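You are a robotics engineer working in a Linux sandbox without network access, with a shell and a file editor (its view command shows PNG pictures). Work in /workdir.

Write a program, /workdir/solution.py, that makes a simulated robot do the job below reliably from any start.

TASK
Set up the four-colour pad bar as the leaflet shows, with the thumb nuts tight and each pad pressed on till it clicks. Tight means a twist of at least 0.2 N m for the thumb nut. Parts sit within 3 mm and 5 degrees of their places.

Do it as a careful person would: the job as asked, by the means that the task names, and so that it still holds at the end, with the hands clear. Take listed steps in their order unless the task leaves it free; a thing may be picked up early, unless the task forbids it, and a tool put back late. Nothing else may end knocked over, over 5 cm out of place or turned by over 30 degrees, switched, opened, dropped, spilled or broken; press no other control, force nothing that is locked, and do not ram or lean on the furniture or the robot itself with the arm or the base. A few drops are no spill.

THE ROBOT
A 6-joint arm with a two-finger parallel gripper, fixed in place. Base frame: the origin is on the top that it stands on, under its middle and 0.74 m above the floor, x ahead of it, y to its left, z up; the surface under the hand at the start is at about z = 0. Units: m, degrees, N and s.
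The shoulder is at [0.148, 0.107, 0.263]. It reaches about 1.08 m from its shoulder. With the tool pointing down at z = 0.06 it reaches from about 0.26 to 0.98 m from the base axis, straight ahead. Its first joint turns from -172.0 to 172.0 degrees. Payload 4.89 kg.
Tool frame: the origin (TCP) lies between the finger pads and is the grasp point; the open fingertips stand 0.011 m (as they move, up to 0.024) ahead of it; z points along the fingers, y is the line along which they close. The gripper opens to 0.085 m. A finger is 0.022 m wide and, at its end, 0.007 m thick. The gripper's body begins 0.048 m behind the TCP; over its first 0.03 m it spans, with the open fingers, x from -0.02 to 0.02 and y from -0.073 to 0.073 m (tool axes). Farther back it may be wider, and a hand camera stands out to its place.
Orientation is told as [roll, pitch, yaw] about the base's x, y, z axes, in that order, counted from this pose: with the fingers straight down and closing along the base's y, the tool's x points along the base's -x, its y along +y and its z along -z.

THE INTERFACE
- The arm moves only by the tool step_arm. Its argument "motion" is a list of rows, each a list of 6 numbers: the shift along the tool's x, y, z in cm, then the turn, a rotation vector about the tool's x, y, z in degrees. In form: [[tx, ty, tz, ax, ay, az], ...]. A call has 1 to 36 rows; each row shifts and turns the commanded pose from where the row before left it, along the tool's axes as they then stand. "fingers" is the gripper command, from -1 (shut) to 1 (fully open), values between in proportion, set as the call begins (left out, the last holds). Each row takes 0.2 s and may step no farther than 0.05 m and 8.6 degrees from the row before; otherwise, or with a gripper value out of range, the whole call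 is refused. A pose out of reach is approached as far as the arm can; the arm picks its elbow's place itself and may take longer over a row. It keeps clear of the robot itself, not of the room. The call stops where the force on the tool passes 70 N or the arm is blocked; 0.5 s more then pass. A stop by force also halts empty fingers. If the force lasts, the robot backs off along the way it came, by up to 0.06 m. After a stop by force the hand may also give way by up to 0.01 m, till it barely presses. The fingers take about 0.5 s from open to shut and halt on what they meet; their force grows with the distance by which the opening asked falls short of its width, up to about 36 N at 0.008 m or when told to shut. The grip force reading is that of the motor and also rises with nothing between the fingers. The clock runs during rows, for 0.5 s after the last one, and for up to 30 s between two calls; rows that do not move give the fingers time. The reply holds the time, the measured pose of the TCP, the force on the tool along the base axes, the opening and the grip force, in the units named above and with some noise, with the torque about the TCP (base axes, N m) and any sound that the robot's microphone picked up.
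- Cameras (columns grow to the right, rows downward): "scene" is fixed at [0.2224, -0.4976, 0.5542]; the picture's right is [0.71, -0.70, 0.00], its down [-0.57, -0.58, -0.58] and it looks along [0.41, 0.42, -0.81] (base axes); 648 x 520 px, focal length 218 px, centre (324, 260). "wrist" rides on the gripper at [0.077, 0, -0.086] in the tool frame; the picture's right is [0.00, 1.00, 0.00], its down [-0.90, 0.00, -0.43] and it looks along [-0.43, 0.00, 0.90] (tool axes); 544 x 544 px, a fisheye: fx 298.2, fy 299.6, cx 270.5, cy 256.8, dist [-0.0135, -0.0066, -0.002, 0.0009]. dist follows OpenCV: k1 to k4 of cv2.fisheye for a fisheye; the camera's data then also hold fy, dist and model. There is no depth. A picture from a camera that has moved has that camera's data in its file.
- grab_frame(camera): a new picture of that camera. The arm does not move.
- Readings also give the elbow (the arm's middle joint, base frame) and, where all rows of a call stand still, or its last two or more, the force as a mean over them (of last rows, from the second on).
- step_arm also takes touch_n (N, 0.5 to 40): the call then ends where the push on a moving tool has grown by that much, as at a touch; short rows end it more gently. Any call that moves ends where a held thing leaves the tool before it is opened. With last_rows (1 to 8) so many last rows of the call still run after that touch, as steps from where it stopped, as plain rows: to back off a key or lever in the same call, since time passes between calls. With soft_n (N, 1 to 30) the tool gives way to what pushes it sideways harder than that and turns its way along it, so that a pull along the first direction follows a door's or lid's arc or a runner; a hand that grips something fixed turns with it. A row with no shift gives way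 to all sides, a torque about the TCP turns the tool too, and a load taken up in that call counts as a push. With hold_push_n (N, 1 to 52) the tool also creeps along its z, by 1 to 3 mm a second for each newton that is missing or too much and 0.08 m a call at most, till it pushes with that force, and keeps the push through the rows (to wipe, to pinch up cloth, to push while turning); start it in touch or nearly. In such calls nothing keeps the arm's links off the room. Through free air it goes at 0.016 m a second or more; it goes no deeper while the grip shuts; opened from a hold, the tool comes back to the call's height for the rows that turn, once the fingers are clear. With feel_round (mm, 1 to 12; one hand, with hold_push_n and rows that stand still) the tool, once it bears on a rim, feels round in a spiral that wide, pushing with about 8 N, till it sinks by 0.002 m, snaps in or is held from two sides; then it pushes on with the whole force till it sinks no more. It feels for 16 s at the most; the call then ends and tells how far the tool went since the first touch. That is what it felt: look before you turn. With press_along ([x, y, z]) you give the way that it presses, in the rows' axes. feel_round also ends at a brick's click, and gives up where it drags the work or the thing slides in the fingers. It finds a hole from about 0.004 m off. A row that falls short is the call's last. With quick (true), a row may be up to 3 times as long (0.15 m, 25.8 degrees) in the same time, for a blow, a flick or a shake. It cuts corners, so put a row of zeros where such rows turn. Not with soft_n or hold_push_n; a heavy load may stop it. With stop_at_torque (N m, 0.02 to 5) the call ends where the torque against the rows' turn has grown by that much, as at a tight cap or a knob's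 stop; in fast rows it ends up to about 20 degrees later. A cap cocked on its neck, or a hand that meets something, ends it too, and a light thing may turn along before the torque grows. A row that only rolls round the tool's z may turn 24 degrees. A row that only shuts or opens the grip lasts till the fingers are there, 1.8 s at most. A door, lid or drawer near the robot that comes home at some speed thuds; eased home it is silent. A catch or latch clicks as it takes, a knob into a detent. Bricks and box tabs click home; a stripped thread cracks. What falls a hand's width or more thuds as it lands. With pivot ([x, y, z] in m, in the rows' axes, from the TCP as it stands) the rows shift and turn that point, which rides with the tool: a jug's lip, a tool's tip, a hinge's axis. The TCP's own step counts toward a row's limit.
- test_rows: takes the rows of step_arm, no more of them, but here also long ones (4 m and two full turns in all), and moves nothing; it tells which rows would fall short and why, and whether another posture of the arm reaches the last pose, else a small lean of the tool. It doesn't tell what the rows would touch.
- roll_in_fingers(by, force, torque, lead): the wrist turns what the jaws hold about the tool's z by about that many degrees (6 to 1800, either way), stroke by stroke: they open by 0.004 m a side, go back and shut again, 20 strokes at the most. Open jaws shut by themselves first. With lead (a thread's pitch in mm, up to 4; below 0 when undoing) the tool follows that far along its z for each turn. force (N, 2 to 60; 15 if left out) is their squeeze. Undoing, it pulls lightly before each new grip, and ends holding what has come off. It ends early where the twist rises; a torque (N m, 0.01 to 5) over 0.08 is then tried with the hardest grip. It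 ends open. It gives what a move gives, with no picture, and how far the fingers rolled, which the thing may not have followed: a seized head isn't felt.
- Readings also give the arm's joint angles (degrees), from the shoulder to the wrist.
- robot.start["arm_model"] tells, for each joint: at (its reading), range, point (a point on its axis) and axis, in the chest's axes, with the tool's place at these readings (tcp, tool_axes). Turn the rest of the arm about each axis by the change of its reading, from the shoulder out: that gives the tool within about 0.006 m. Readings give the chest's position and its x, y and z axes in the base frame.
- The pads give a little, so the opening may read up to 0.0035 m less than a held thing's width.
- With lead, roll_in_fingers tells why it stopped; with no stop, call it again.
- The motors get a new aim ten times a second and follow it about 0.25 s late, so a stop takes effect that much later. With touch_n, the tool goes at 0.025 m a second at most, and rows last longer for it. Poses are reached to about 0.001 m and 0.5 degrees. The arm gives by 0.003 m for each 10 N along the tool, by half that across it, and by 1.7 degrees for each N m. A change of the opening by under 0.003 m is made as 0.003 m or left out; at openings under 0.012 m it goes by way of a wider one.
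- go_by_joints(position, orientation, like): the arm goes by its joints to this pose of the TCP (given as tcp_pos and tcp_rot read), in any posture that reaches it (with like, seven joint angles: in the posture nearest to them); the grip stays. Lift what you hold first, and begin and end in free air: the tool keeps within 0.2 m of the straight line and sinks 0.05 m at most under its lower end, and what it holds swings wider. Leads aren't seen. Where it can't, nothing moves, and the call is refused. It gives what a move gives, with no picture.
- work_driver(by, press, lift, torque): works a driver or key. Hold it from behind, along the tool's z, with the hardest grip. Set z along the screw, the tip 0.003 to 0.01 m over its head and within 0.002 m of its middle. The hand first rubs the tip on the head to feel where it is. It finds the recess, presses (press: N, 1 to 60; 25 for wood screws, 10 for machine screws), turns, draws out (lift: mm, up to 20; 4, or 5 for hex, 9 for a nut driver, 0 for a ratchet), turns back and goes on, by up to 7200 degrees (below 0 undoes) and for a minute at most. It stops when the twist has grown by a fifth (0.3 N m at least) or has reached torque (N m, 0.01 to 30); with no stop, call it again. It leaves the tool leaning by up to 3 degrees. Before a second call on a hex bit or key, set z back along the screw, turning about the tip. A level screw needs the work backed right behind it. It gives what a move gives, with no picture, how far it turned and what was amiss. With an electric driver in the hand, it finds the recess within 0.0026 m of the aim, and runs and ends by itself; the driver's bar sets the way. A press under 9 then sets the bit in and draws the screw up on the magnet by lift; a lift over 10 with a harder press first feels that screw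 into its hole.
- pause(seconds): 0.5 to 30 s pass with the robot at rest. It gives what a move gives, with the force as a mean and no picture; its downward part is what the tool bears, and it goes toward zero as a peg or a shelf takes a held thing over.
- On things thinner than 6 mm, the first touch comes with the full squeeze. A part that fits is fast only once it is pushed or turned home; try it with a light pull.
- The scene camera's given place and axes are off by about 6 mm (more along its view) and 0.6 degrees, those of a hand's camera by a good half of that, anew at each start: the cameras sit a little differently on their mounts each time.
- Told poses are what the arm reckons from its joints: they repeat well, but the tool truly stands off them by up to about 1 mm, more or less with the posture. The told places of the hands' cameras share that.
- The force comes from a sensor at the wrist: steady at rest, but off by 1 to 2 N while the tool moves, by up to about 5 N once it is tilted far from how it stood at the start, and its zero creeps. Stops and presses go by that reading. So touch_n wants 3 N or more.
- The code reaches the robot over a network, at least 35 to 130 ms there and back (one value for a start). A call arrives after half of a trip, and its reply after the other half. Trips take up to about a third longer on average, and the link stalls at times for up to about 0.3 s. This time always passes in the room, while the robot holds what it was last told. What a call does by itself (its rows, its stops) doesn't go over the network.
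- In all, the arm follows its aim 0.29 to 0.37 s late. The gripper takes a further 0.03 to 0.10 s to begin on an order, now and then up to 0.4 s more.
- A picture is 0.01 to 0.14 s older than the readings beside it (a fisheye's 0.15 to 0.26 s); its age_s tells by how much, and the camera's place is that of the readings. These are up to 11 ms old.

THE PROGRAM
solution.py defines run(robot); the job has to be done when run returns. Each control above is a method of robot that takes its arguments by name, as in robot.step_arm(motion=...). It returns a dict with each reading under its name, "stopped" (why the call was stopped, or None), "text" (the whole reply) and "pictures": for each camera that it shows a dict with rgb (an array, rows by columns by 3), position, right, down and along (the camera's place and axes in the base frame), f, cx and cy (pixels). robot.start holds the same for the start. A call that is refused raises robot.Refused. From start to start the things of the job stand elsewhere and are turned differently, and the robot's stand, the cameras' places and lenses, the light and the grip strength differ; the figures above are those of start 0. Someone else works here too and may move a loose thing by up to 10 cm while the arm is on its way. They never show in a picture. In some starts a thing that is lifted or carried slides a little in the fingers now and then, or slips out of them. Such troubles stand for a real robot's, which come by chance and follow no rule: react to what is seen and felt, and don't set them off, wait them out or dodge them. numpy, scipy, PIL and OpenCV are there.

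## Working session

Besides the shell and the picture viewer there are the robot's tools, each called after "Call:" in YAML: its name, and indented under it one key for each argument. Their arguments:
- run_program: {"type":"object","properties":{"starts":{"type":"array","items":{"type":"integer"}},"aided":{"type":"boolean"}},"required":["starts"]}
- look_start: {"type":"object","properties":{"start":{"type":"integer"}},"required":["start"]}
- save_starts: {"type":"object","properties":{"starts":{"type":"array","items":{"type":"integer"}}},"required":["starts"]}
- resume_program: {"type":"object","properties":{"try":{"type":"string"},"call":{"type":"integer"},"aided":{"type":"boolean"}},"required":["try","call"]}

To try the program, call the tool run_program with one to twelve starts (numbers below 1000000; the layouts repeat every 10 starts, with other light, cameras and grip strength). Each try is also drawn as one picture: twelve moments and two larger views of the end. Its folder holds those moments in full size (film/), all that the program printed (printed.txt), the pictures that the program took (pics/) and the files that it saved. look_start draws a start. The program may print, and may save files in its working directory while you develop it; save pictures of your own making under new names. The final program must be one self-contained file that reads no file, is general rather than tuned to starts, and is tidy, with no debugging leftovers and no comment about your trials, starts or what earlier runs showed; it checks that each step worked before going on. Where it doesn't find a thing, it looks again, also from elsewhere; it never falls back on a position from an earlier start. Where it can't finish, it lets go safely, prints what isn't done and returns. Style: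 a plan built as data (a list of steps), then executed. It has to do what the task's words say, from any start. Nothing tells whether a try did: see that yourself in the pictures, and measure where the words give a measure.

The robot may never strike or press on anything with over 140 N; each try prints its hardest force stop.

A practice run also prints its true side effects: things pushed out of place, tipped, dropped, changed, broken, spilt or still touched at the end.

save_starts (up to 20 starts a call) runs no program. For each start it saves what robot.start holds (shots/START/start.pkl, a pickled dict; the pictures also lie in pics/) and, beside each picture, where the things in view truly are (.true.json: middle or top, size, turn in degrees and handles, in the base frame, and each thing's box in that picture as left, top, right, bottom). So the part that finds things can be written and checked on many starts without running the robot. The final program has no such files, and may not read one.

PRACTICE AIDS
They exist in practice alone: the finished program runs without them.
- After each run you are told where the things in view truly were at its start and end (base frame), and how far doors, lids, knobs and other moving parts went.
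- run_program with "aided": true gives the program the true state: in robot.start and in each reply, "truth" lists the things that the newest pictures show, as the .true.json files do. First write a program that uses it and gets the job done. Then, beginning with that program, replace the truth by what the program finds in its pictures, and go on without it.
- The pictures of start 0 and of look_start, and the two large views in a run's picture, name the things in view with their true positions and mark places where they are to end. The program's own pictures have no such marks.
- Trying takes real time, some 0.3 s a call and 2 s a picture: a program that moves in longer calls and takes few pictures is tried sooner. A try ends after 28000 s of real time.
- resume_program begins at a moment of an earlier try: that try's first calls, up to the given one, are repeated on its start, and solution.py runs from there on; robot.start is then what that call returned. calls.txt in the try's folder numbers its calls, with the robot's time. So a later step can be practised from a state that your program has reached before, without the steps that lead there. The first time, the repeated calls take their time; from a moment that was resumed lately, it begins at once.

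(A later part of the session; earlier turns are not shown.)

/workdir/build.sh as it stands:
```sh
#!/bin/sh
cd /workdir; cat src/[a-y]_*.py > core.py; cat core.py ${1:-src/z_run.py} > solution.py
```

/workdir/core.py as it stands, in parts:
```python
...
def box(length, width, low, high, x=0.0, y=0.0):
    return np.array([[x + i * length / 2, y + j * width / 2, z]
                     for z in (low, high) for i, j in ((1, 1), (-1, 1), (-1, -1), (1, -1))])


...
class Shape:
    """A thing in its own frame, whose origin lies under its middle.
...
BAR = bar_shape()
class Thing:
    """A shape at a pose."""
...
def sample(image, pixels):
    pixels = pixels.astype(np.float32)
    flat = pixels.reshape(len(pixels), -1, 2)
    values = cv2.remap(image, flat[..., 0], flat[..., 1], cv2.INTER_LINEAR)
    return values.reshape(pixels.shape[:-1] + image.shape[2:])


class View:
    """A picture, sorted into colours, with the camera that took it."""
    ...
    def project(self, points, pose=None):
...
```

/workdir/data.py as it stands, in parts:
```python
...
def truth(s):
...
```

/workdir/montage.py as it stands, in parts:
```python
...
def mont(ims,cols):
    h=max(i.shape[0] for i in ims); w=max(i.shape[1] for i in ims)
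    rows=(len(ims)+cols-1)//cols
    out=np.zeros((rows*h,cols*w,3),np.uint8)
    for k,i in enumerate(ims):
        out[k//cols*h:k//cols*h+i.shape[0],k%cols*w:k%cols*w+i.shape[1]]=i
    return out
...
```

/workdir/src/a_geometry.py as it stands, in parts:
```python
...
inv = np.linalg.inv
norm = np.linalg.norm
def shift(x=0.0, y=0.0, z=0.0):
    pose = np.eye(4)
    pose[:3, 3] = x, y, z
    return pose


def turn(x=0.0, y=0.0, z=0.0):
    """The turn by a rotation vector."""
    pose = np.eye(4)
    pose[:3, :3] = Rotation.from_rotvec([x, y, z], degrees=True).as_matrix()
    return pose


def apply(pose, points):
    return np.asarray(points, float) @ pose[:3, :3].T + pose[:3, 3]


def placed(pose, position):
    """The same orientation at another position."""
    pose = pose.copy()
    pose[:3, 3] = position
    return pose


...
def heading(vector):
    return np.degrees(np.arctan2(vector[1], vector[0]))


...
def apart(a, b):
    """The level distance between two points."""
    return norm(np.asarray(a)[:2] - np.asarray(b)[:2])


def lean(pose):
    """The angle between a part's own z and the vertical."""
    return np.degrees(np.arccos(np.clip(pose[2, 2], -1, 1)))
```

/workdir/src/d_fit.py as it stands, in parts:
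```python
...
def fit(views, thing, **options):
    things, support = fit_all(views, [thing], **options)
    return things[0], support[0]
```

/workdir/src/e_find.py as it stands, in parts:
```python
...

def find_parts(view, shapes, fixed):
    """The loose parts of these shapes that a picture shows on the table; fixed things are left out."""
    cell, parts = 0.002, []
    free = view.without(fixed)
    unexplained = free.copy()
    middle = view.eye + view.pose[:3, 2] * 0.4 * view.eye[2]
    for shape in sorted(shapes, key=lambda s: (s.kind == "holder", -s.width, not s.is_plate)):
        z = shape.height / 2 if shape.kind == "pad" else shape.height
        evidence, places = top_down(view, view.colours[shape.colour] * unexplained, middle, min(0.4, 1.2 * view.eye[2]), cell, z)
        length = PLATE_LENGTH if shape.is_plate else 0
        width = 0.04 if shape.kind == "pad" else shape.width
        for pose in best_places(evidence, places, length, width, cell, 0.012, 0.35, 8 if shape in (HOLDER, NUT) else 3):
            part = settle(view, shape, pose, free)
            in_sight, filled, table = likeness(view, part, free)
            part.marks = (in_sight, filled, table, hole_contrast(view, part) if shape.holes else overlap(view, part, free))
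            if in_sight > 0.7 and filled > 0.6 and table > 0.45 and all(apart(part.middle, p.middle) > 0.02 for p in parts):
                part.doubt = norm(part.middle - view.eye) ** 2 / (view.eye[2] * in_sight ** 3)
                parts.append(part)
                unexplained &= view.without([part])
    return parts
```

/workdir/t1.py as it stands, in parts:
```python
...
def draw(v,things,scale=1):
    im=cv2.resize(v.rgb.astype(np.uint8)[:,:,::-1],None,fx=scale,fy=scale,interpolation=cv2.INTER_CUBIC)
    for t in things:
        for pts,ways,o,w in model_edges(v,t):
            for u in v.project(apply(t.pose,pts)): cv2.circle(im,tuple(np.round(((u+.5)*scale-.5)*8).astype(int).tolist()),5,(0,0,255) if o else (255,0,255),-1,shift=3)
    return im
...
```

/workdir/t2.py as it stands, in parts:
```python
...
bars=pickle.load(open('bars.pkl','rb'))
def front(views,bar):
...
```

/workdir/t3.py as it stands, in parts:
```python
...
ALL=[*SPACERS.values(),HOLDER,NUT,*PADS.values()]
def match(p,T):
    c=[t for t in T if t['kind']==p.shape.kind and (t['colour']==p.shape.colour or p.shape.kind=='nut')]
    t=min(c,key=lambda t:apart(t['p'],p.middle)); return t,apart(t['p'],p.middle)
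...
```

View /workdir/v/a.png

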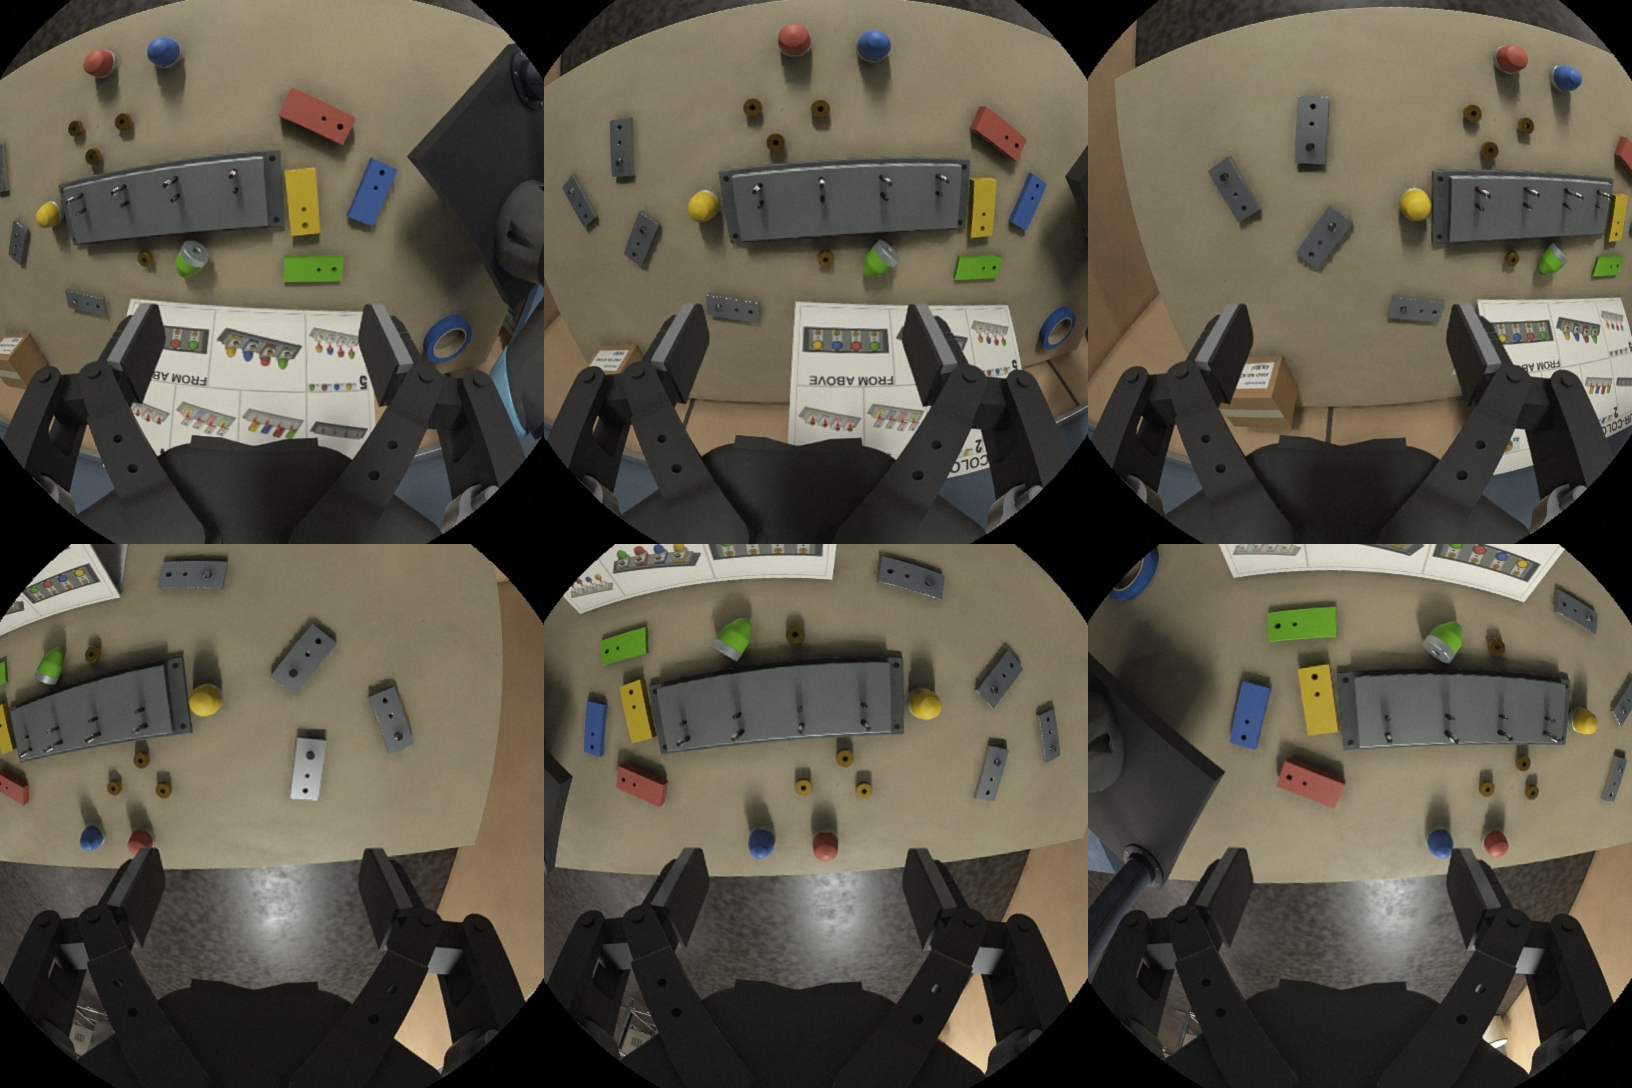

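```bash
cd /workdir && python3 - <<'E'
import re
p='src/e_find.py'; s=open(p).read()
s=s.replace('key=lambda s: (s.kind == "holder", -s.width, not s.is_plate)','key=lambda s: ("spacer", "pad", "nut", "holder").index(s.kind)')
s=s.replace('''            if in_sight > 0.7 and filled > 0.6 and table > 0.45 and all(''','''            LOG.append(part)
            if in_sight > 0.7 and filled > 0.8 and table > 0.45 and part.marks[3] > (0.12 if shape.holes else 0.72) and all(''')
s=s.replace('def find_parts(','LOG = []\ndef find_parts(')
open(p,'w').write(s)
E
./build.sh; cat > t4.py <<'E'
from t3 import *
from multiprocessing import Pool
cal=pickle.load(open('cal.pkl','rb'))
def work(s):
    cv2.setNumThreads(1)
    T=truth(s); out=[]
    for n in [f's{i}' for i in range(6)]+['h0','h5','h10','h15']:
        v=View(L(s,n),cal[s][0]); core.LOG.clear(); t0=time.time()
        P=find_parts(v,ALL,[Thing(BAR,bars[s])])
        for p in core.LOG:
            t,d=match(p,T); out.append((s,n,p.shape.name,p.pose,d,p.marks,p in P,time.time()-t0,id(t),lean(p.pose),t['tilt']))
    return out
if __name__=='__main__':
    R=sum(Pool(2).map(work,STARTS),[])
    pickle.dump(R,open('R.pkl','wb'))
    for s in STARTS:
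        r=[x for x in R if x[0]==s and x[1][0]=='s' and x[6]]
        from collections import Counter
        c=Counter(x[8] for x in r if x[4]<.008)
        print(s,'found',len(c),'min views',sorted(c.values())[:4],'false',[(x[1],x[2],round(x[4],3)) for x in r if x[4]>=.008][:5],round(max(x[7] for x in r),1))
    for k in ('spacer','holder','nut','pad'):
        g=np.array([x[5] for x in R if k in x[2] and x[4]<.006 and x[5][0]>.7]); print(k,len(g),np.percentile(g,[2,10,50],axis=0).T.tolist().__repr__()[:0],np.percentile(g,[2,10,50],axis=0).T.ravel())
E
time python3 t4.py
```

```text
0 found 16 min views [3, 4, 4, 4] false [('s1', 'green spacer', np.float64(0.021)), ('s1', 'red spacer', np.float64(0.021)), ('s1', 'holder', np.float64(0.13)), ('s2', 'red pad', np.float64(0.281)), ('s4', 'holder', np.float64(0.024))] 4.7
1 found 16 min views [2, 2, 4, 4] false [('s4', 'red spacer', np.float64(0.021))] 4.5
2 found 16 min views [2, 2, 3, 4] false [('s3', 'red spacer', np.float64(0.02)), ('s4', 'yellow pad', np.float64(0.293))] 3.9
3 found 16 min views [2, 3, 4, 4] false [('s2', 'yellow spacer', np.float64(0.022)), ('s4', 'green spacer', np.float64(0.043))] 4.3
4 found 16 min views [2, 3, 3, 4] false [('s1', 'holder', np.float64(0.033)), ('s2', 'holder', np.float64(0.032)), ('s3', 'holder', np.float64(0.032)), ('s4', 'holder', np.float64(0.035))] 3.2
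6 found 15 min views [1, 2, 3, 4] false [('s1', 'holder', np.float64(0.019)), ('s4', 'blue pad', np.float64(0.384)), ('s4', 'holder', np.float64(0.019))] 2.3
7 found 16 min views [1, 2, 2, 3] false [('s2', 'green pad', np.float64(0.009)), ('s2', 'red pad', np.float64(0.099)), ('s4', 'yellow spacer', np.float64(0.022))] 4.4
8 found 16 min views [2, 3, 4, 4] false [('s1', 'holder', np.float64(0.032)), ('s2', 'blue pad', np.float64(0.614)), ('s2', 'holder', np.float64(0.024)), ('s5', 'red spacer', np.float64(0.015))] 4.8
9 found 16 min views [2, 3, 4, 4] false [] 4.7
15 found 16 min views [4, 4, 4, 4] false [('s1', 'green spacer', np.float64(0.025)), ('s1', 'yellow spacer', np.float64(0.024)), ('s3', 'red spacer', np.float64(0.016))] 2.8
spacer 218  [0.75 0.88 1.   0.99 1.   1.   0.75 0.86 1.   0.24 0.38 0.66]
holder 221  [0.91 1.   1.   0.97 0.98 1.   0.92 1.   1.   0.18 0.29 0.49]
nut 262  [0.83 1.   1.   0.7  0.98 1.   0.87 1.   1.   0.31 0.43 0.65]
pad 294  [0.81 1.   1.   0.56 0.89 1.   0.75 0.89 1.   0.48 0.78 0.91]
real	2m26.196s
user	4m42.320s
sys	0m0.610s
```

```bash
cd /workdir && cat > t5.py <<'E'
from t3 import *
cal=pickle.load(open('cal.pkl','rb')); R=pickle.load(open('R.pkl','rb'))
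by={s.name:s for s in ALL}; ims=[]
for x in R:
    if x[6] and x[4]>.008 and len(ims)<24:
        v=View(L(x[0],x[1]),cal[x[0]][0]); t=Thing(by[x[2]],x[3]); im=draw(v,[t],2); u=(v.project(t.middle)*2).astype(int)
        im=cv2.copyMakeBorder(im,130,130,130,130,0)[u[1]:u[1]+260,u[0]:u[0]+260].copy()
        cv2.putText(im,f'{x[0]} {x[1]} {x[2]}',(2,14),0,.5,(255,255,255)); cv2.putText(im,str(np.round(x[5],2)),(2,250),0,.5,(255,255,255)); ims.append(im)
cv2.imwrite('v/a.png',mont(ims,6))
E
python3 t5.py
```

```text
(no output)
```

View /workdir/v/a.png

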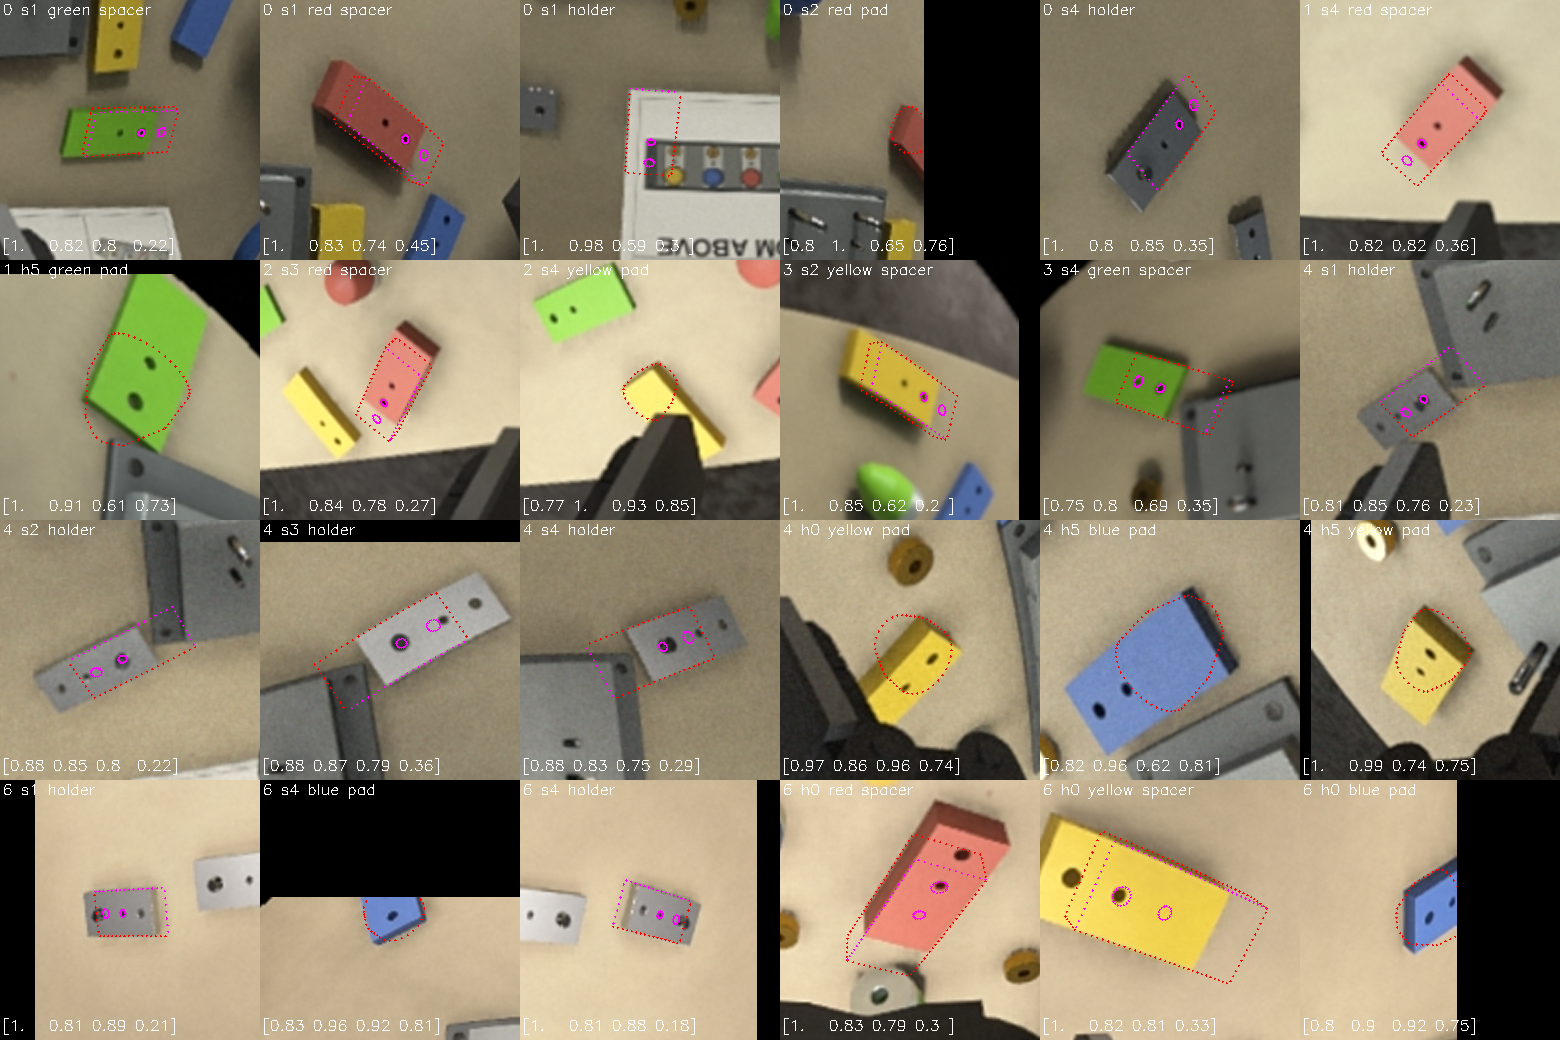

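```bash
cd /workdir && cat > t6.py <<'E'
from t3 import *
cal=pickle.load(open('cal.pkl','rb'))
ims=[]; B={}
for s in STARTS:
    V=[View(L(s,n),cal[s][0]) for n in [f's{i}' for i in range(6)]+[f'h{i}' for i in range(16)]]
    b,_=fit(V[:6],Thing(BAR,bars[s]),reaches=(6,3,2)); b,_=front(V[:6],b); B[s]=b.pose
    xs=np.arange(-.62,.62,.002); ys=np.arange(.42,-.36,-.002)
    P=apply(b.pose,np.stack([*np.meshgrid(xs,ys),np.zeros((len(ys),len(xs)))],-1))
    acc=np.zeros(P.shape); best=np.full(P.shape[:2],1e9); tab=np.zeros(P.shape[:2])
    for v in V[:6]:
        u=v.project(P); o=sample(v.open,u)>0; d=norm(P-v.eye,axis=-1); t=sample(v.colours['table'],u)*o
        d=d-t*1; k=o&(d<best); acc[k]=sample(v.rgb,u)[k]; best[k]=d[k]
    im=acc.astype(np.uint8)[:,:,::-1].copy()
    def px(p): q=apply(inv(b.pose),p); return (int((q[0]+.62)/.002),int((.42-q[1])/.002))
    for r in (.26,.92): cv2.circle(im,px([.06,0,0]),int(r/.002),(0,0,255),1)
    cv2.line(im,px([0,0,0]),px([.1,0,0]),(0,255,0),1)
    sc=L(s,'scene')['position']; cv2.circle(im,px(sc),4,(255,0,255),-1)
    cv2.putText(im,str(s),(5,25),0,1,(255,255,255),2); ims.append(im)
pickle.dump(B,open('bars2.pkl','wb'))
cv2.imwrite('v/a.png',mont(ims,3))
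E
python3 t6.py
```

```text
(no output)
```

View /workdir/v/a.png

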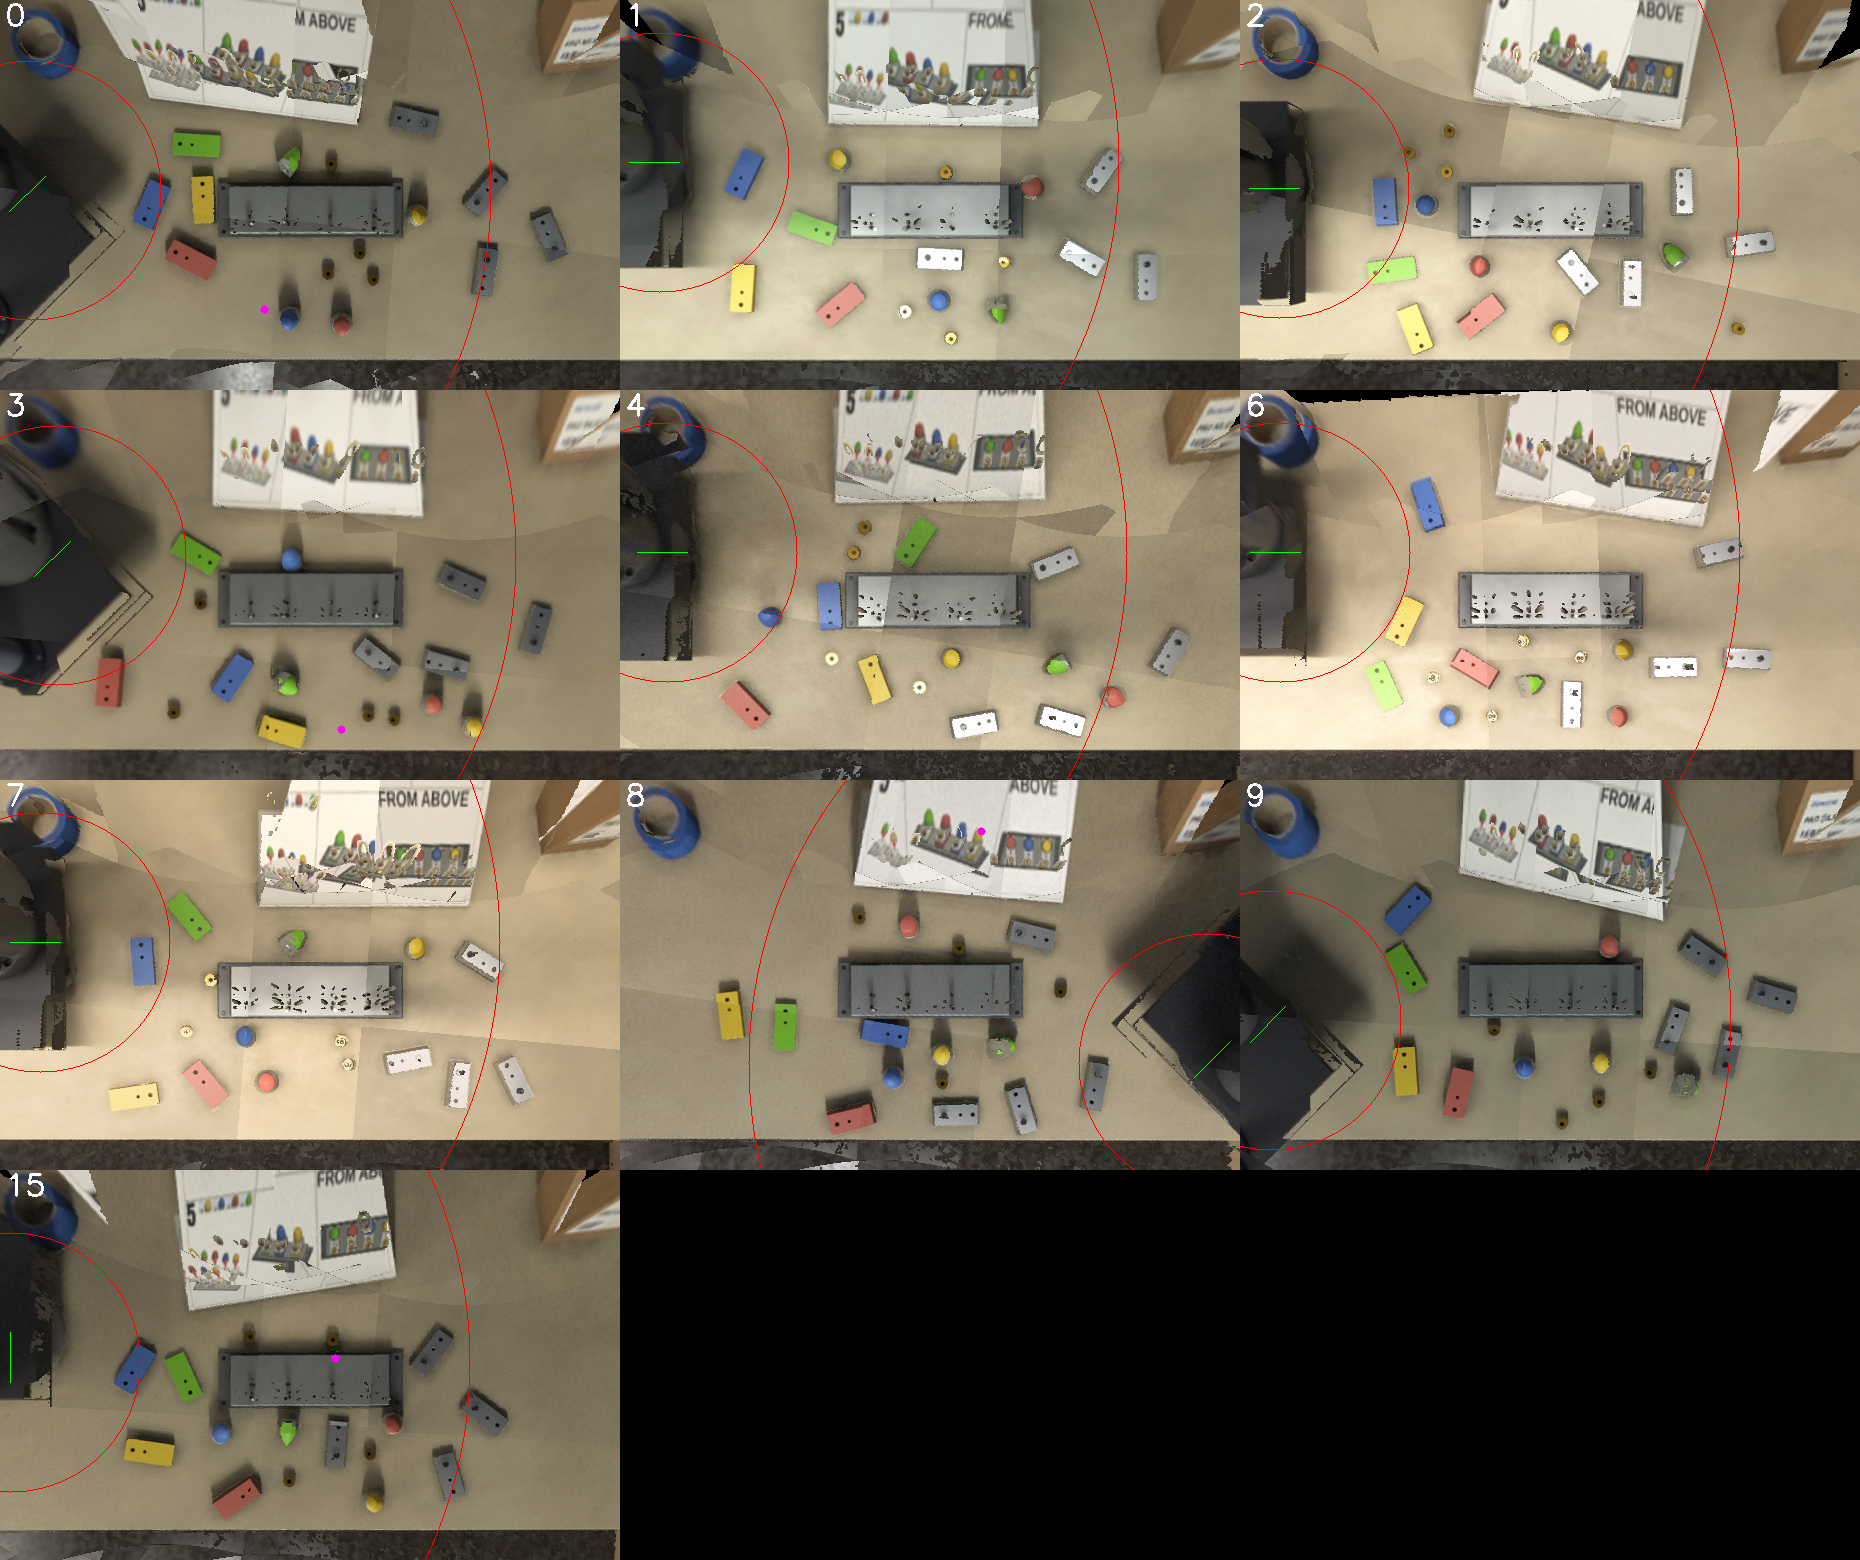

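```bash
cd /workdir && cat > t7.py <<'E'
from t3 import *
cal=pickle.load(open('cal.pkl','rb')); B=pickle.load(open('bars2.pkl','rb'))
face=box(.42,.002,0,.297)
SH=Shape('leaflet','steel',face)
def find_leaflet(views,bar):
    best=None
    g=np.stack(np.meshgrid(np.linspace(-.2,.2,11),[0.],[.01,.02,.03]),-1).reshape(-1,3)
    side=np.stack(np.meshgrid([-1,1],[0.],np.linspace(.02,.2,10)),-1).reshape(-1,3)
    L_=turn(x=-15)
    inner=apply(L_,np.vstack([g,side*[.2,1,1]])); outer=np.vstack([g[:,[0,2,1]]*[1,-1,1],apply(L_,side*[.225,1,1])])
    poses=np.array([bar@shift(x,y)@turn(z=a) for x in np.arange(-.25,.25,.015) for y in np.arange(.1,.3,.01) for a in range(-21,22,3)])
    sc=0
    for v in views:
        paper=v.colours['steel']*v.open
        sc=sc+sum(k*sample(paper,v.project(np.einsum('nij,pj->npi',poses[:,:3,:3],p)+poses[:,None,:3,3])).mean(1) for k,p in ((1,inner),(-1,outer)))
    return poses[sc.argmax()],sc.max()/len(views)
ims=[]
for s in STARTS:
    V=[View(L(s,n),cal[s][0]) for n in [f's{i}' for i in range(6)]]+[View(L(s,'scene'))]
    t0=time.time(); p,sc=find_leaflet(V,B[s]); t0=time.time()-t0
    t,sup=fit(V,Thing(SH,p@turn(x=-15)),freedom=(.01,.01,0,10,0,10),reaches=(12,8,5,3),axes=p)
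    q=inv(B[s])@t.pose; q0=inv(B[s])@p
    print(s,round(sc,2),round(t0,1),q0[:2,3],round(heading(q0[:,0])),q[:3,3],round(heading(q[:,0]),1),round(lean(q),1),round(sup,2))
    if s in(0,6,8): ims+= [cv2.resize(draw(v,[t]),(544,544)) for v in (V[1],V[4],V[-1])]
cv2.imwrite('v/a.png',mont(ims,3))
E
python3 t7.py
```

```text
0 0.61 3.5 [-0.11  0.2 ] -9 [-0.11  0.2   0.  ] -7.4 27.6 0.86
1 0.64 3.3 [0.01 0.17] 0 [ 0.01  0.17 -0.  ] -0.6 29.1 0.91
2 0.49 3.9 [0.05 0.19] -9 [0.05 0.19 0.  ] -8.6 26.4 0.77
3 0.42 3.2 [0.02 0.18] -3 [0.02 0.18 0.  ] -2.9 22.7 0.71
4 0.45 3.4 [0.02 0.2 ] 3 [ 0.02  0.2  -0.  ] 0.8 28.3 0.93
6 0.43 3.2 [0.1  0.18] -9 [ 0.1   0.18 -0.  ] -8.8 29.5 0.91
7 0.61 3.5 [0.1  0.17] -3 [ 0.11  0.17 -0.  ] 0.3 28.5 0.87
8 0.4 3.3 [0.05 0.19] -6 [0.05 0.19 0.  ] -4.8 14.9 0.84
9 0.51 3.9 [0.02 0.19] -15 [0.02 0.19 0.  ] -13.0 26.9 0.84
15 0.56 3.3 [-0.04  0.17] 9 [-0.04  0.17 -0.  ] 9.1 28.5 0.83
```

View /workdir/v/a.png

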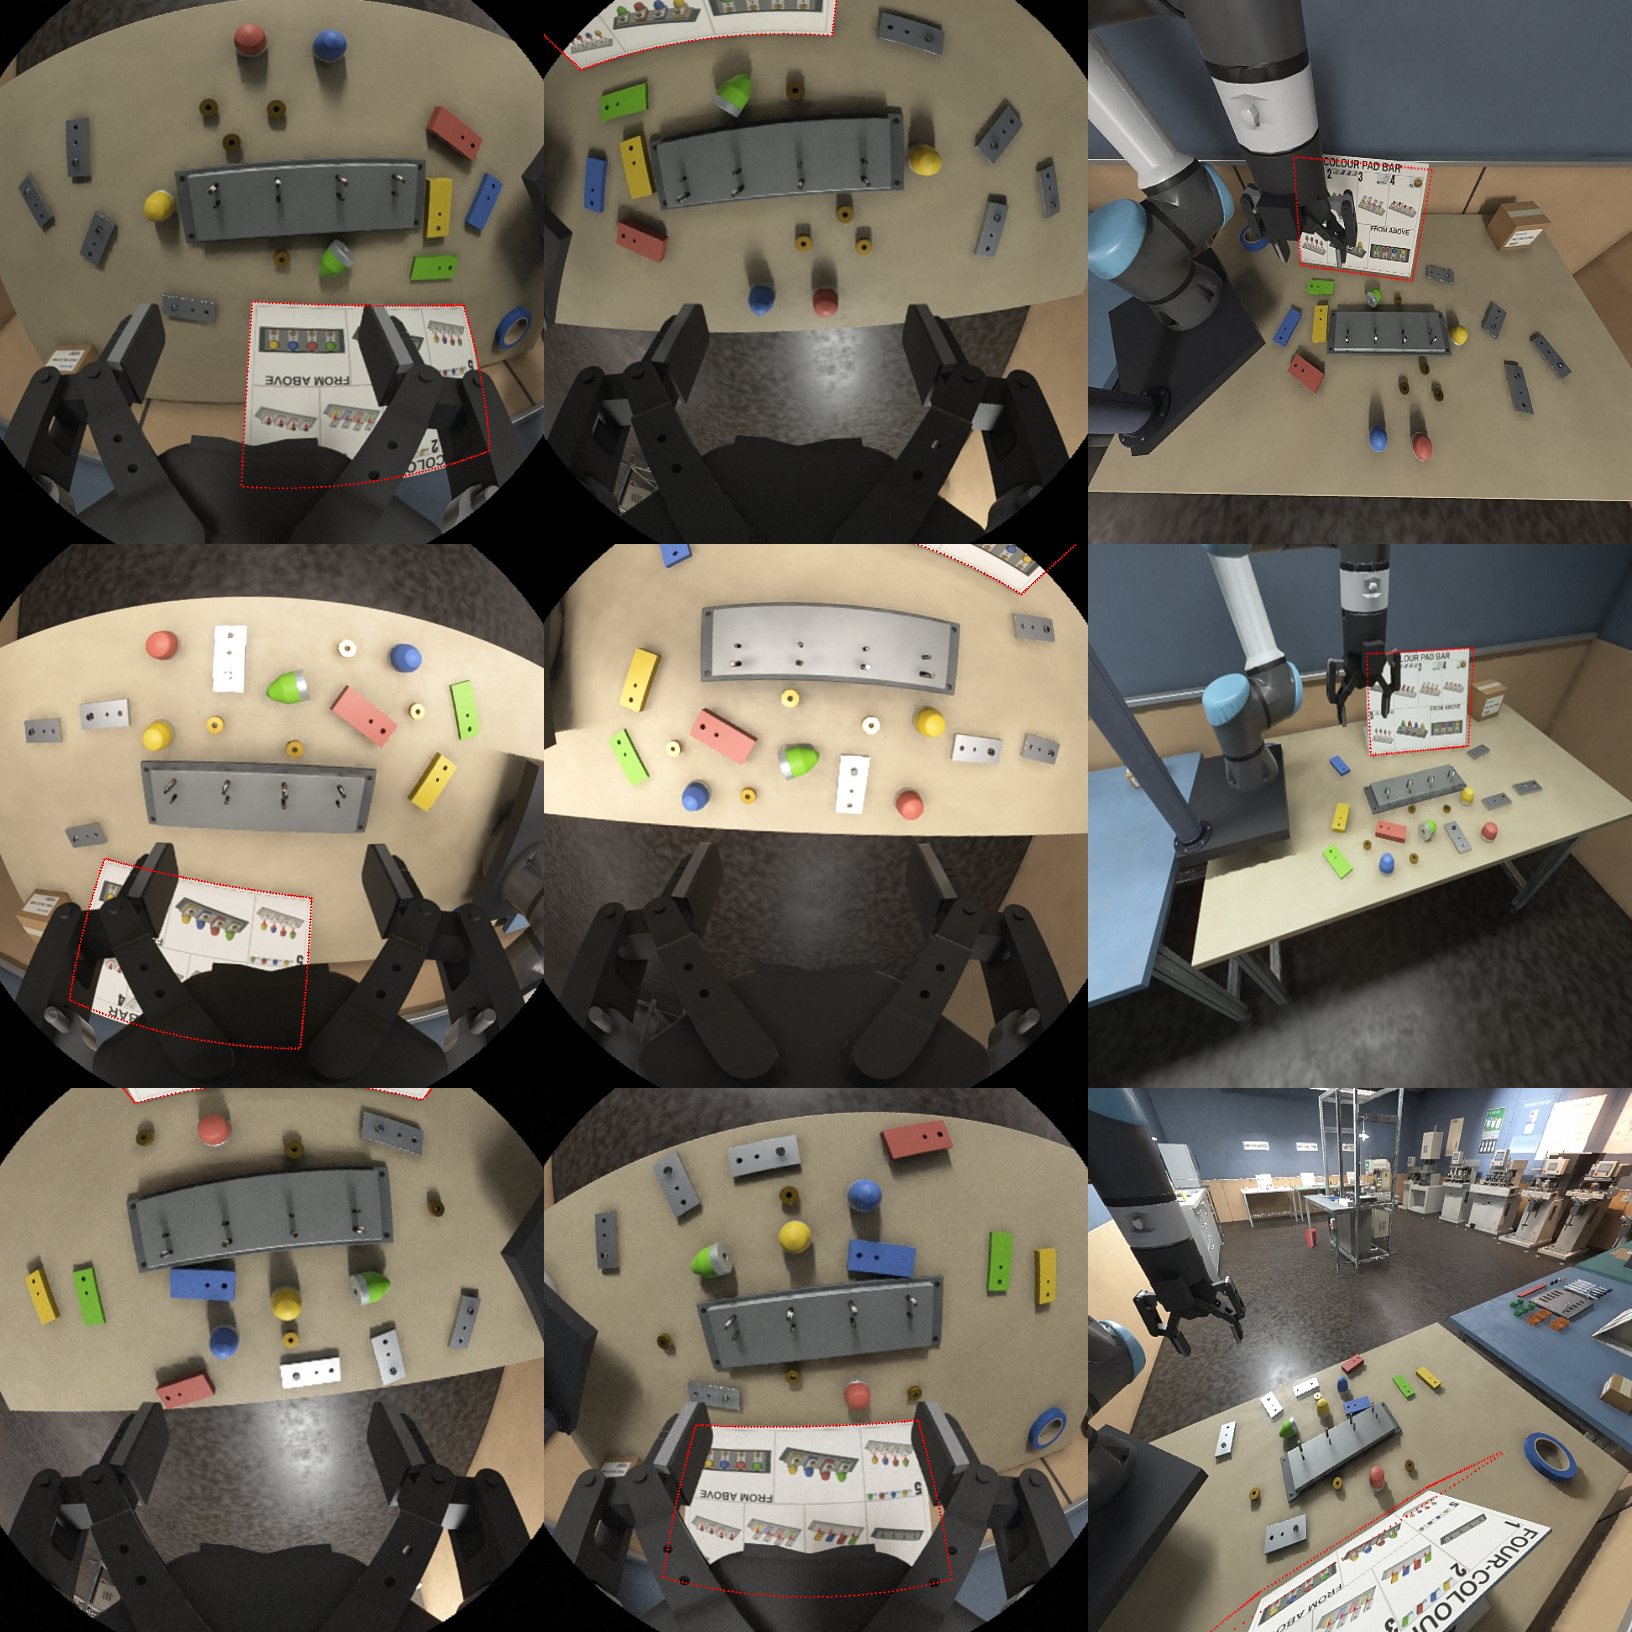

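```bash
cd /workdir && cat > t8.py <<'E'
from t3 import *
cal=pickle.load(open('cal.pkl','rb')); B=pickle.load(open('bars2.pkl','rb'))
ims=[]
for s in (0,1,4,6,8,9):
    V=[View(L(s,f'h{i}'),cal[s][0]) for i in range(16)]
    b=Thing(BAR,B[s]); v=min(V,key=lambda v:apart(v.eye,b.middle)+(1-sample(v.open,v.project(apply(b.pose,BAR.corners))).mean())*.3)
    xs=np.arange(-.2,.2,.00045); ys=np.arange(.08,-.08,-.00045)
    P=apply(b.pose,np.stack([*np.meshgrid(xs,ys),np.full((len(ys),len(xs)),.025)],-1))
    ims.append(np.clip(sample(v.rgb,v.project(P))*1.2,0,255).astype(np.uint8)[:,:,::-1])
cv2.imwrite('v/a.png',mont(ims,2))
st=pickle.load(open('shots/0/start.pkl','rb')); print(st['arm_model'])
E
python3 t8.py
```

```text
{'at': [-39.48, 2.53, 0.0, 111.06, 113.67, 90.01, -39.48], 'range': [[-170.0, 170.0], [-95.0, 112.0], [0.0, 0.0], [2.0, 164.0], [-66.0, 273.0], [-170.0, 170.0], [-175.0, 175.0]], 'point': [[0.06, 0.0, 0.0], [0.1477, 0.1065, 0.0], [0.1477, 0.1065, 0.0], [0.0789, -0.0065, 0.4246], [0.3562, -0.2349, 0.2677], [0.437, -0.1369, 0.2677], [0.5142, -0.2006, 0.1678]], 'axis': [[0.0, 0.0, 1.0], [0.6358, 0.7719, 0.0], [0.0, 0.0, 0.0], [0.6358, 0.7719, 0.0], [-0.6358, -0.7719, 0.0], [-0.7719, 0.6358, -0.0012], [0.0009, -0.0009, -1.0]], 'slides': [False, False, False, False, False, False, False], 'tcp': [0.5144, -0.2007, 0.0258], 'tool_axes': [[-1.0, 0.0, -0.0009], [0.0, 1.0, -0.0009], [0.0009, -0.0009, -1.0]]}
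```

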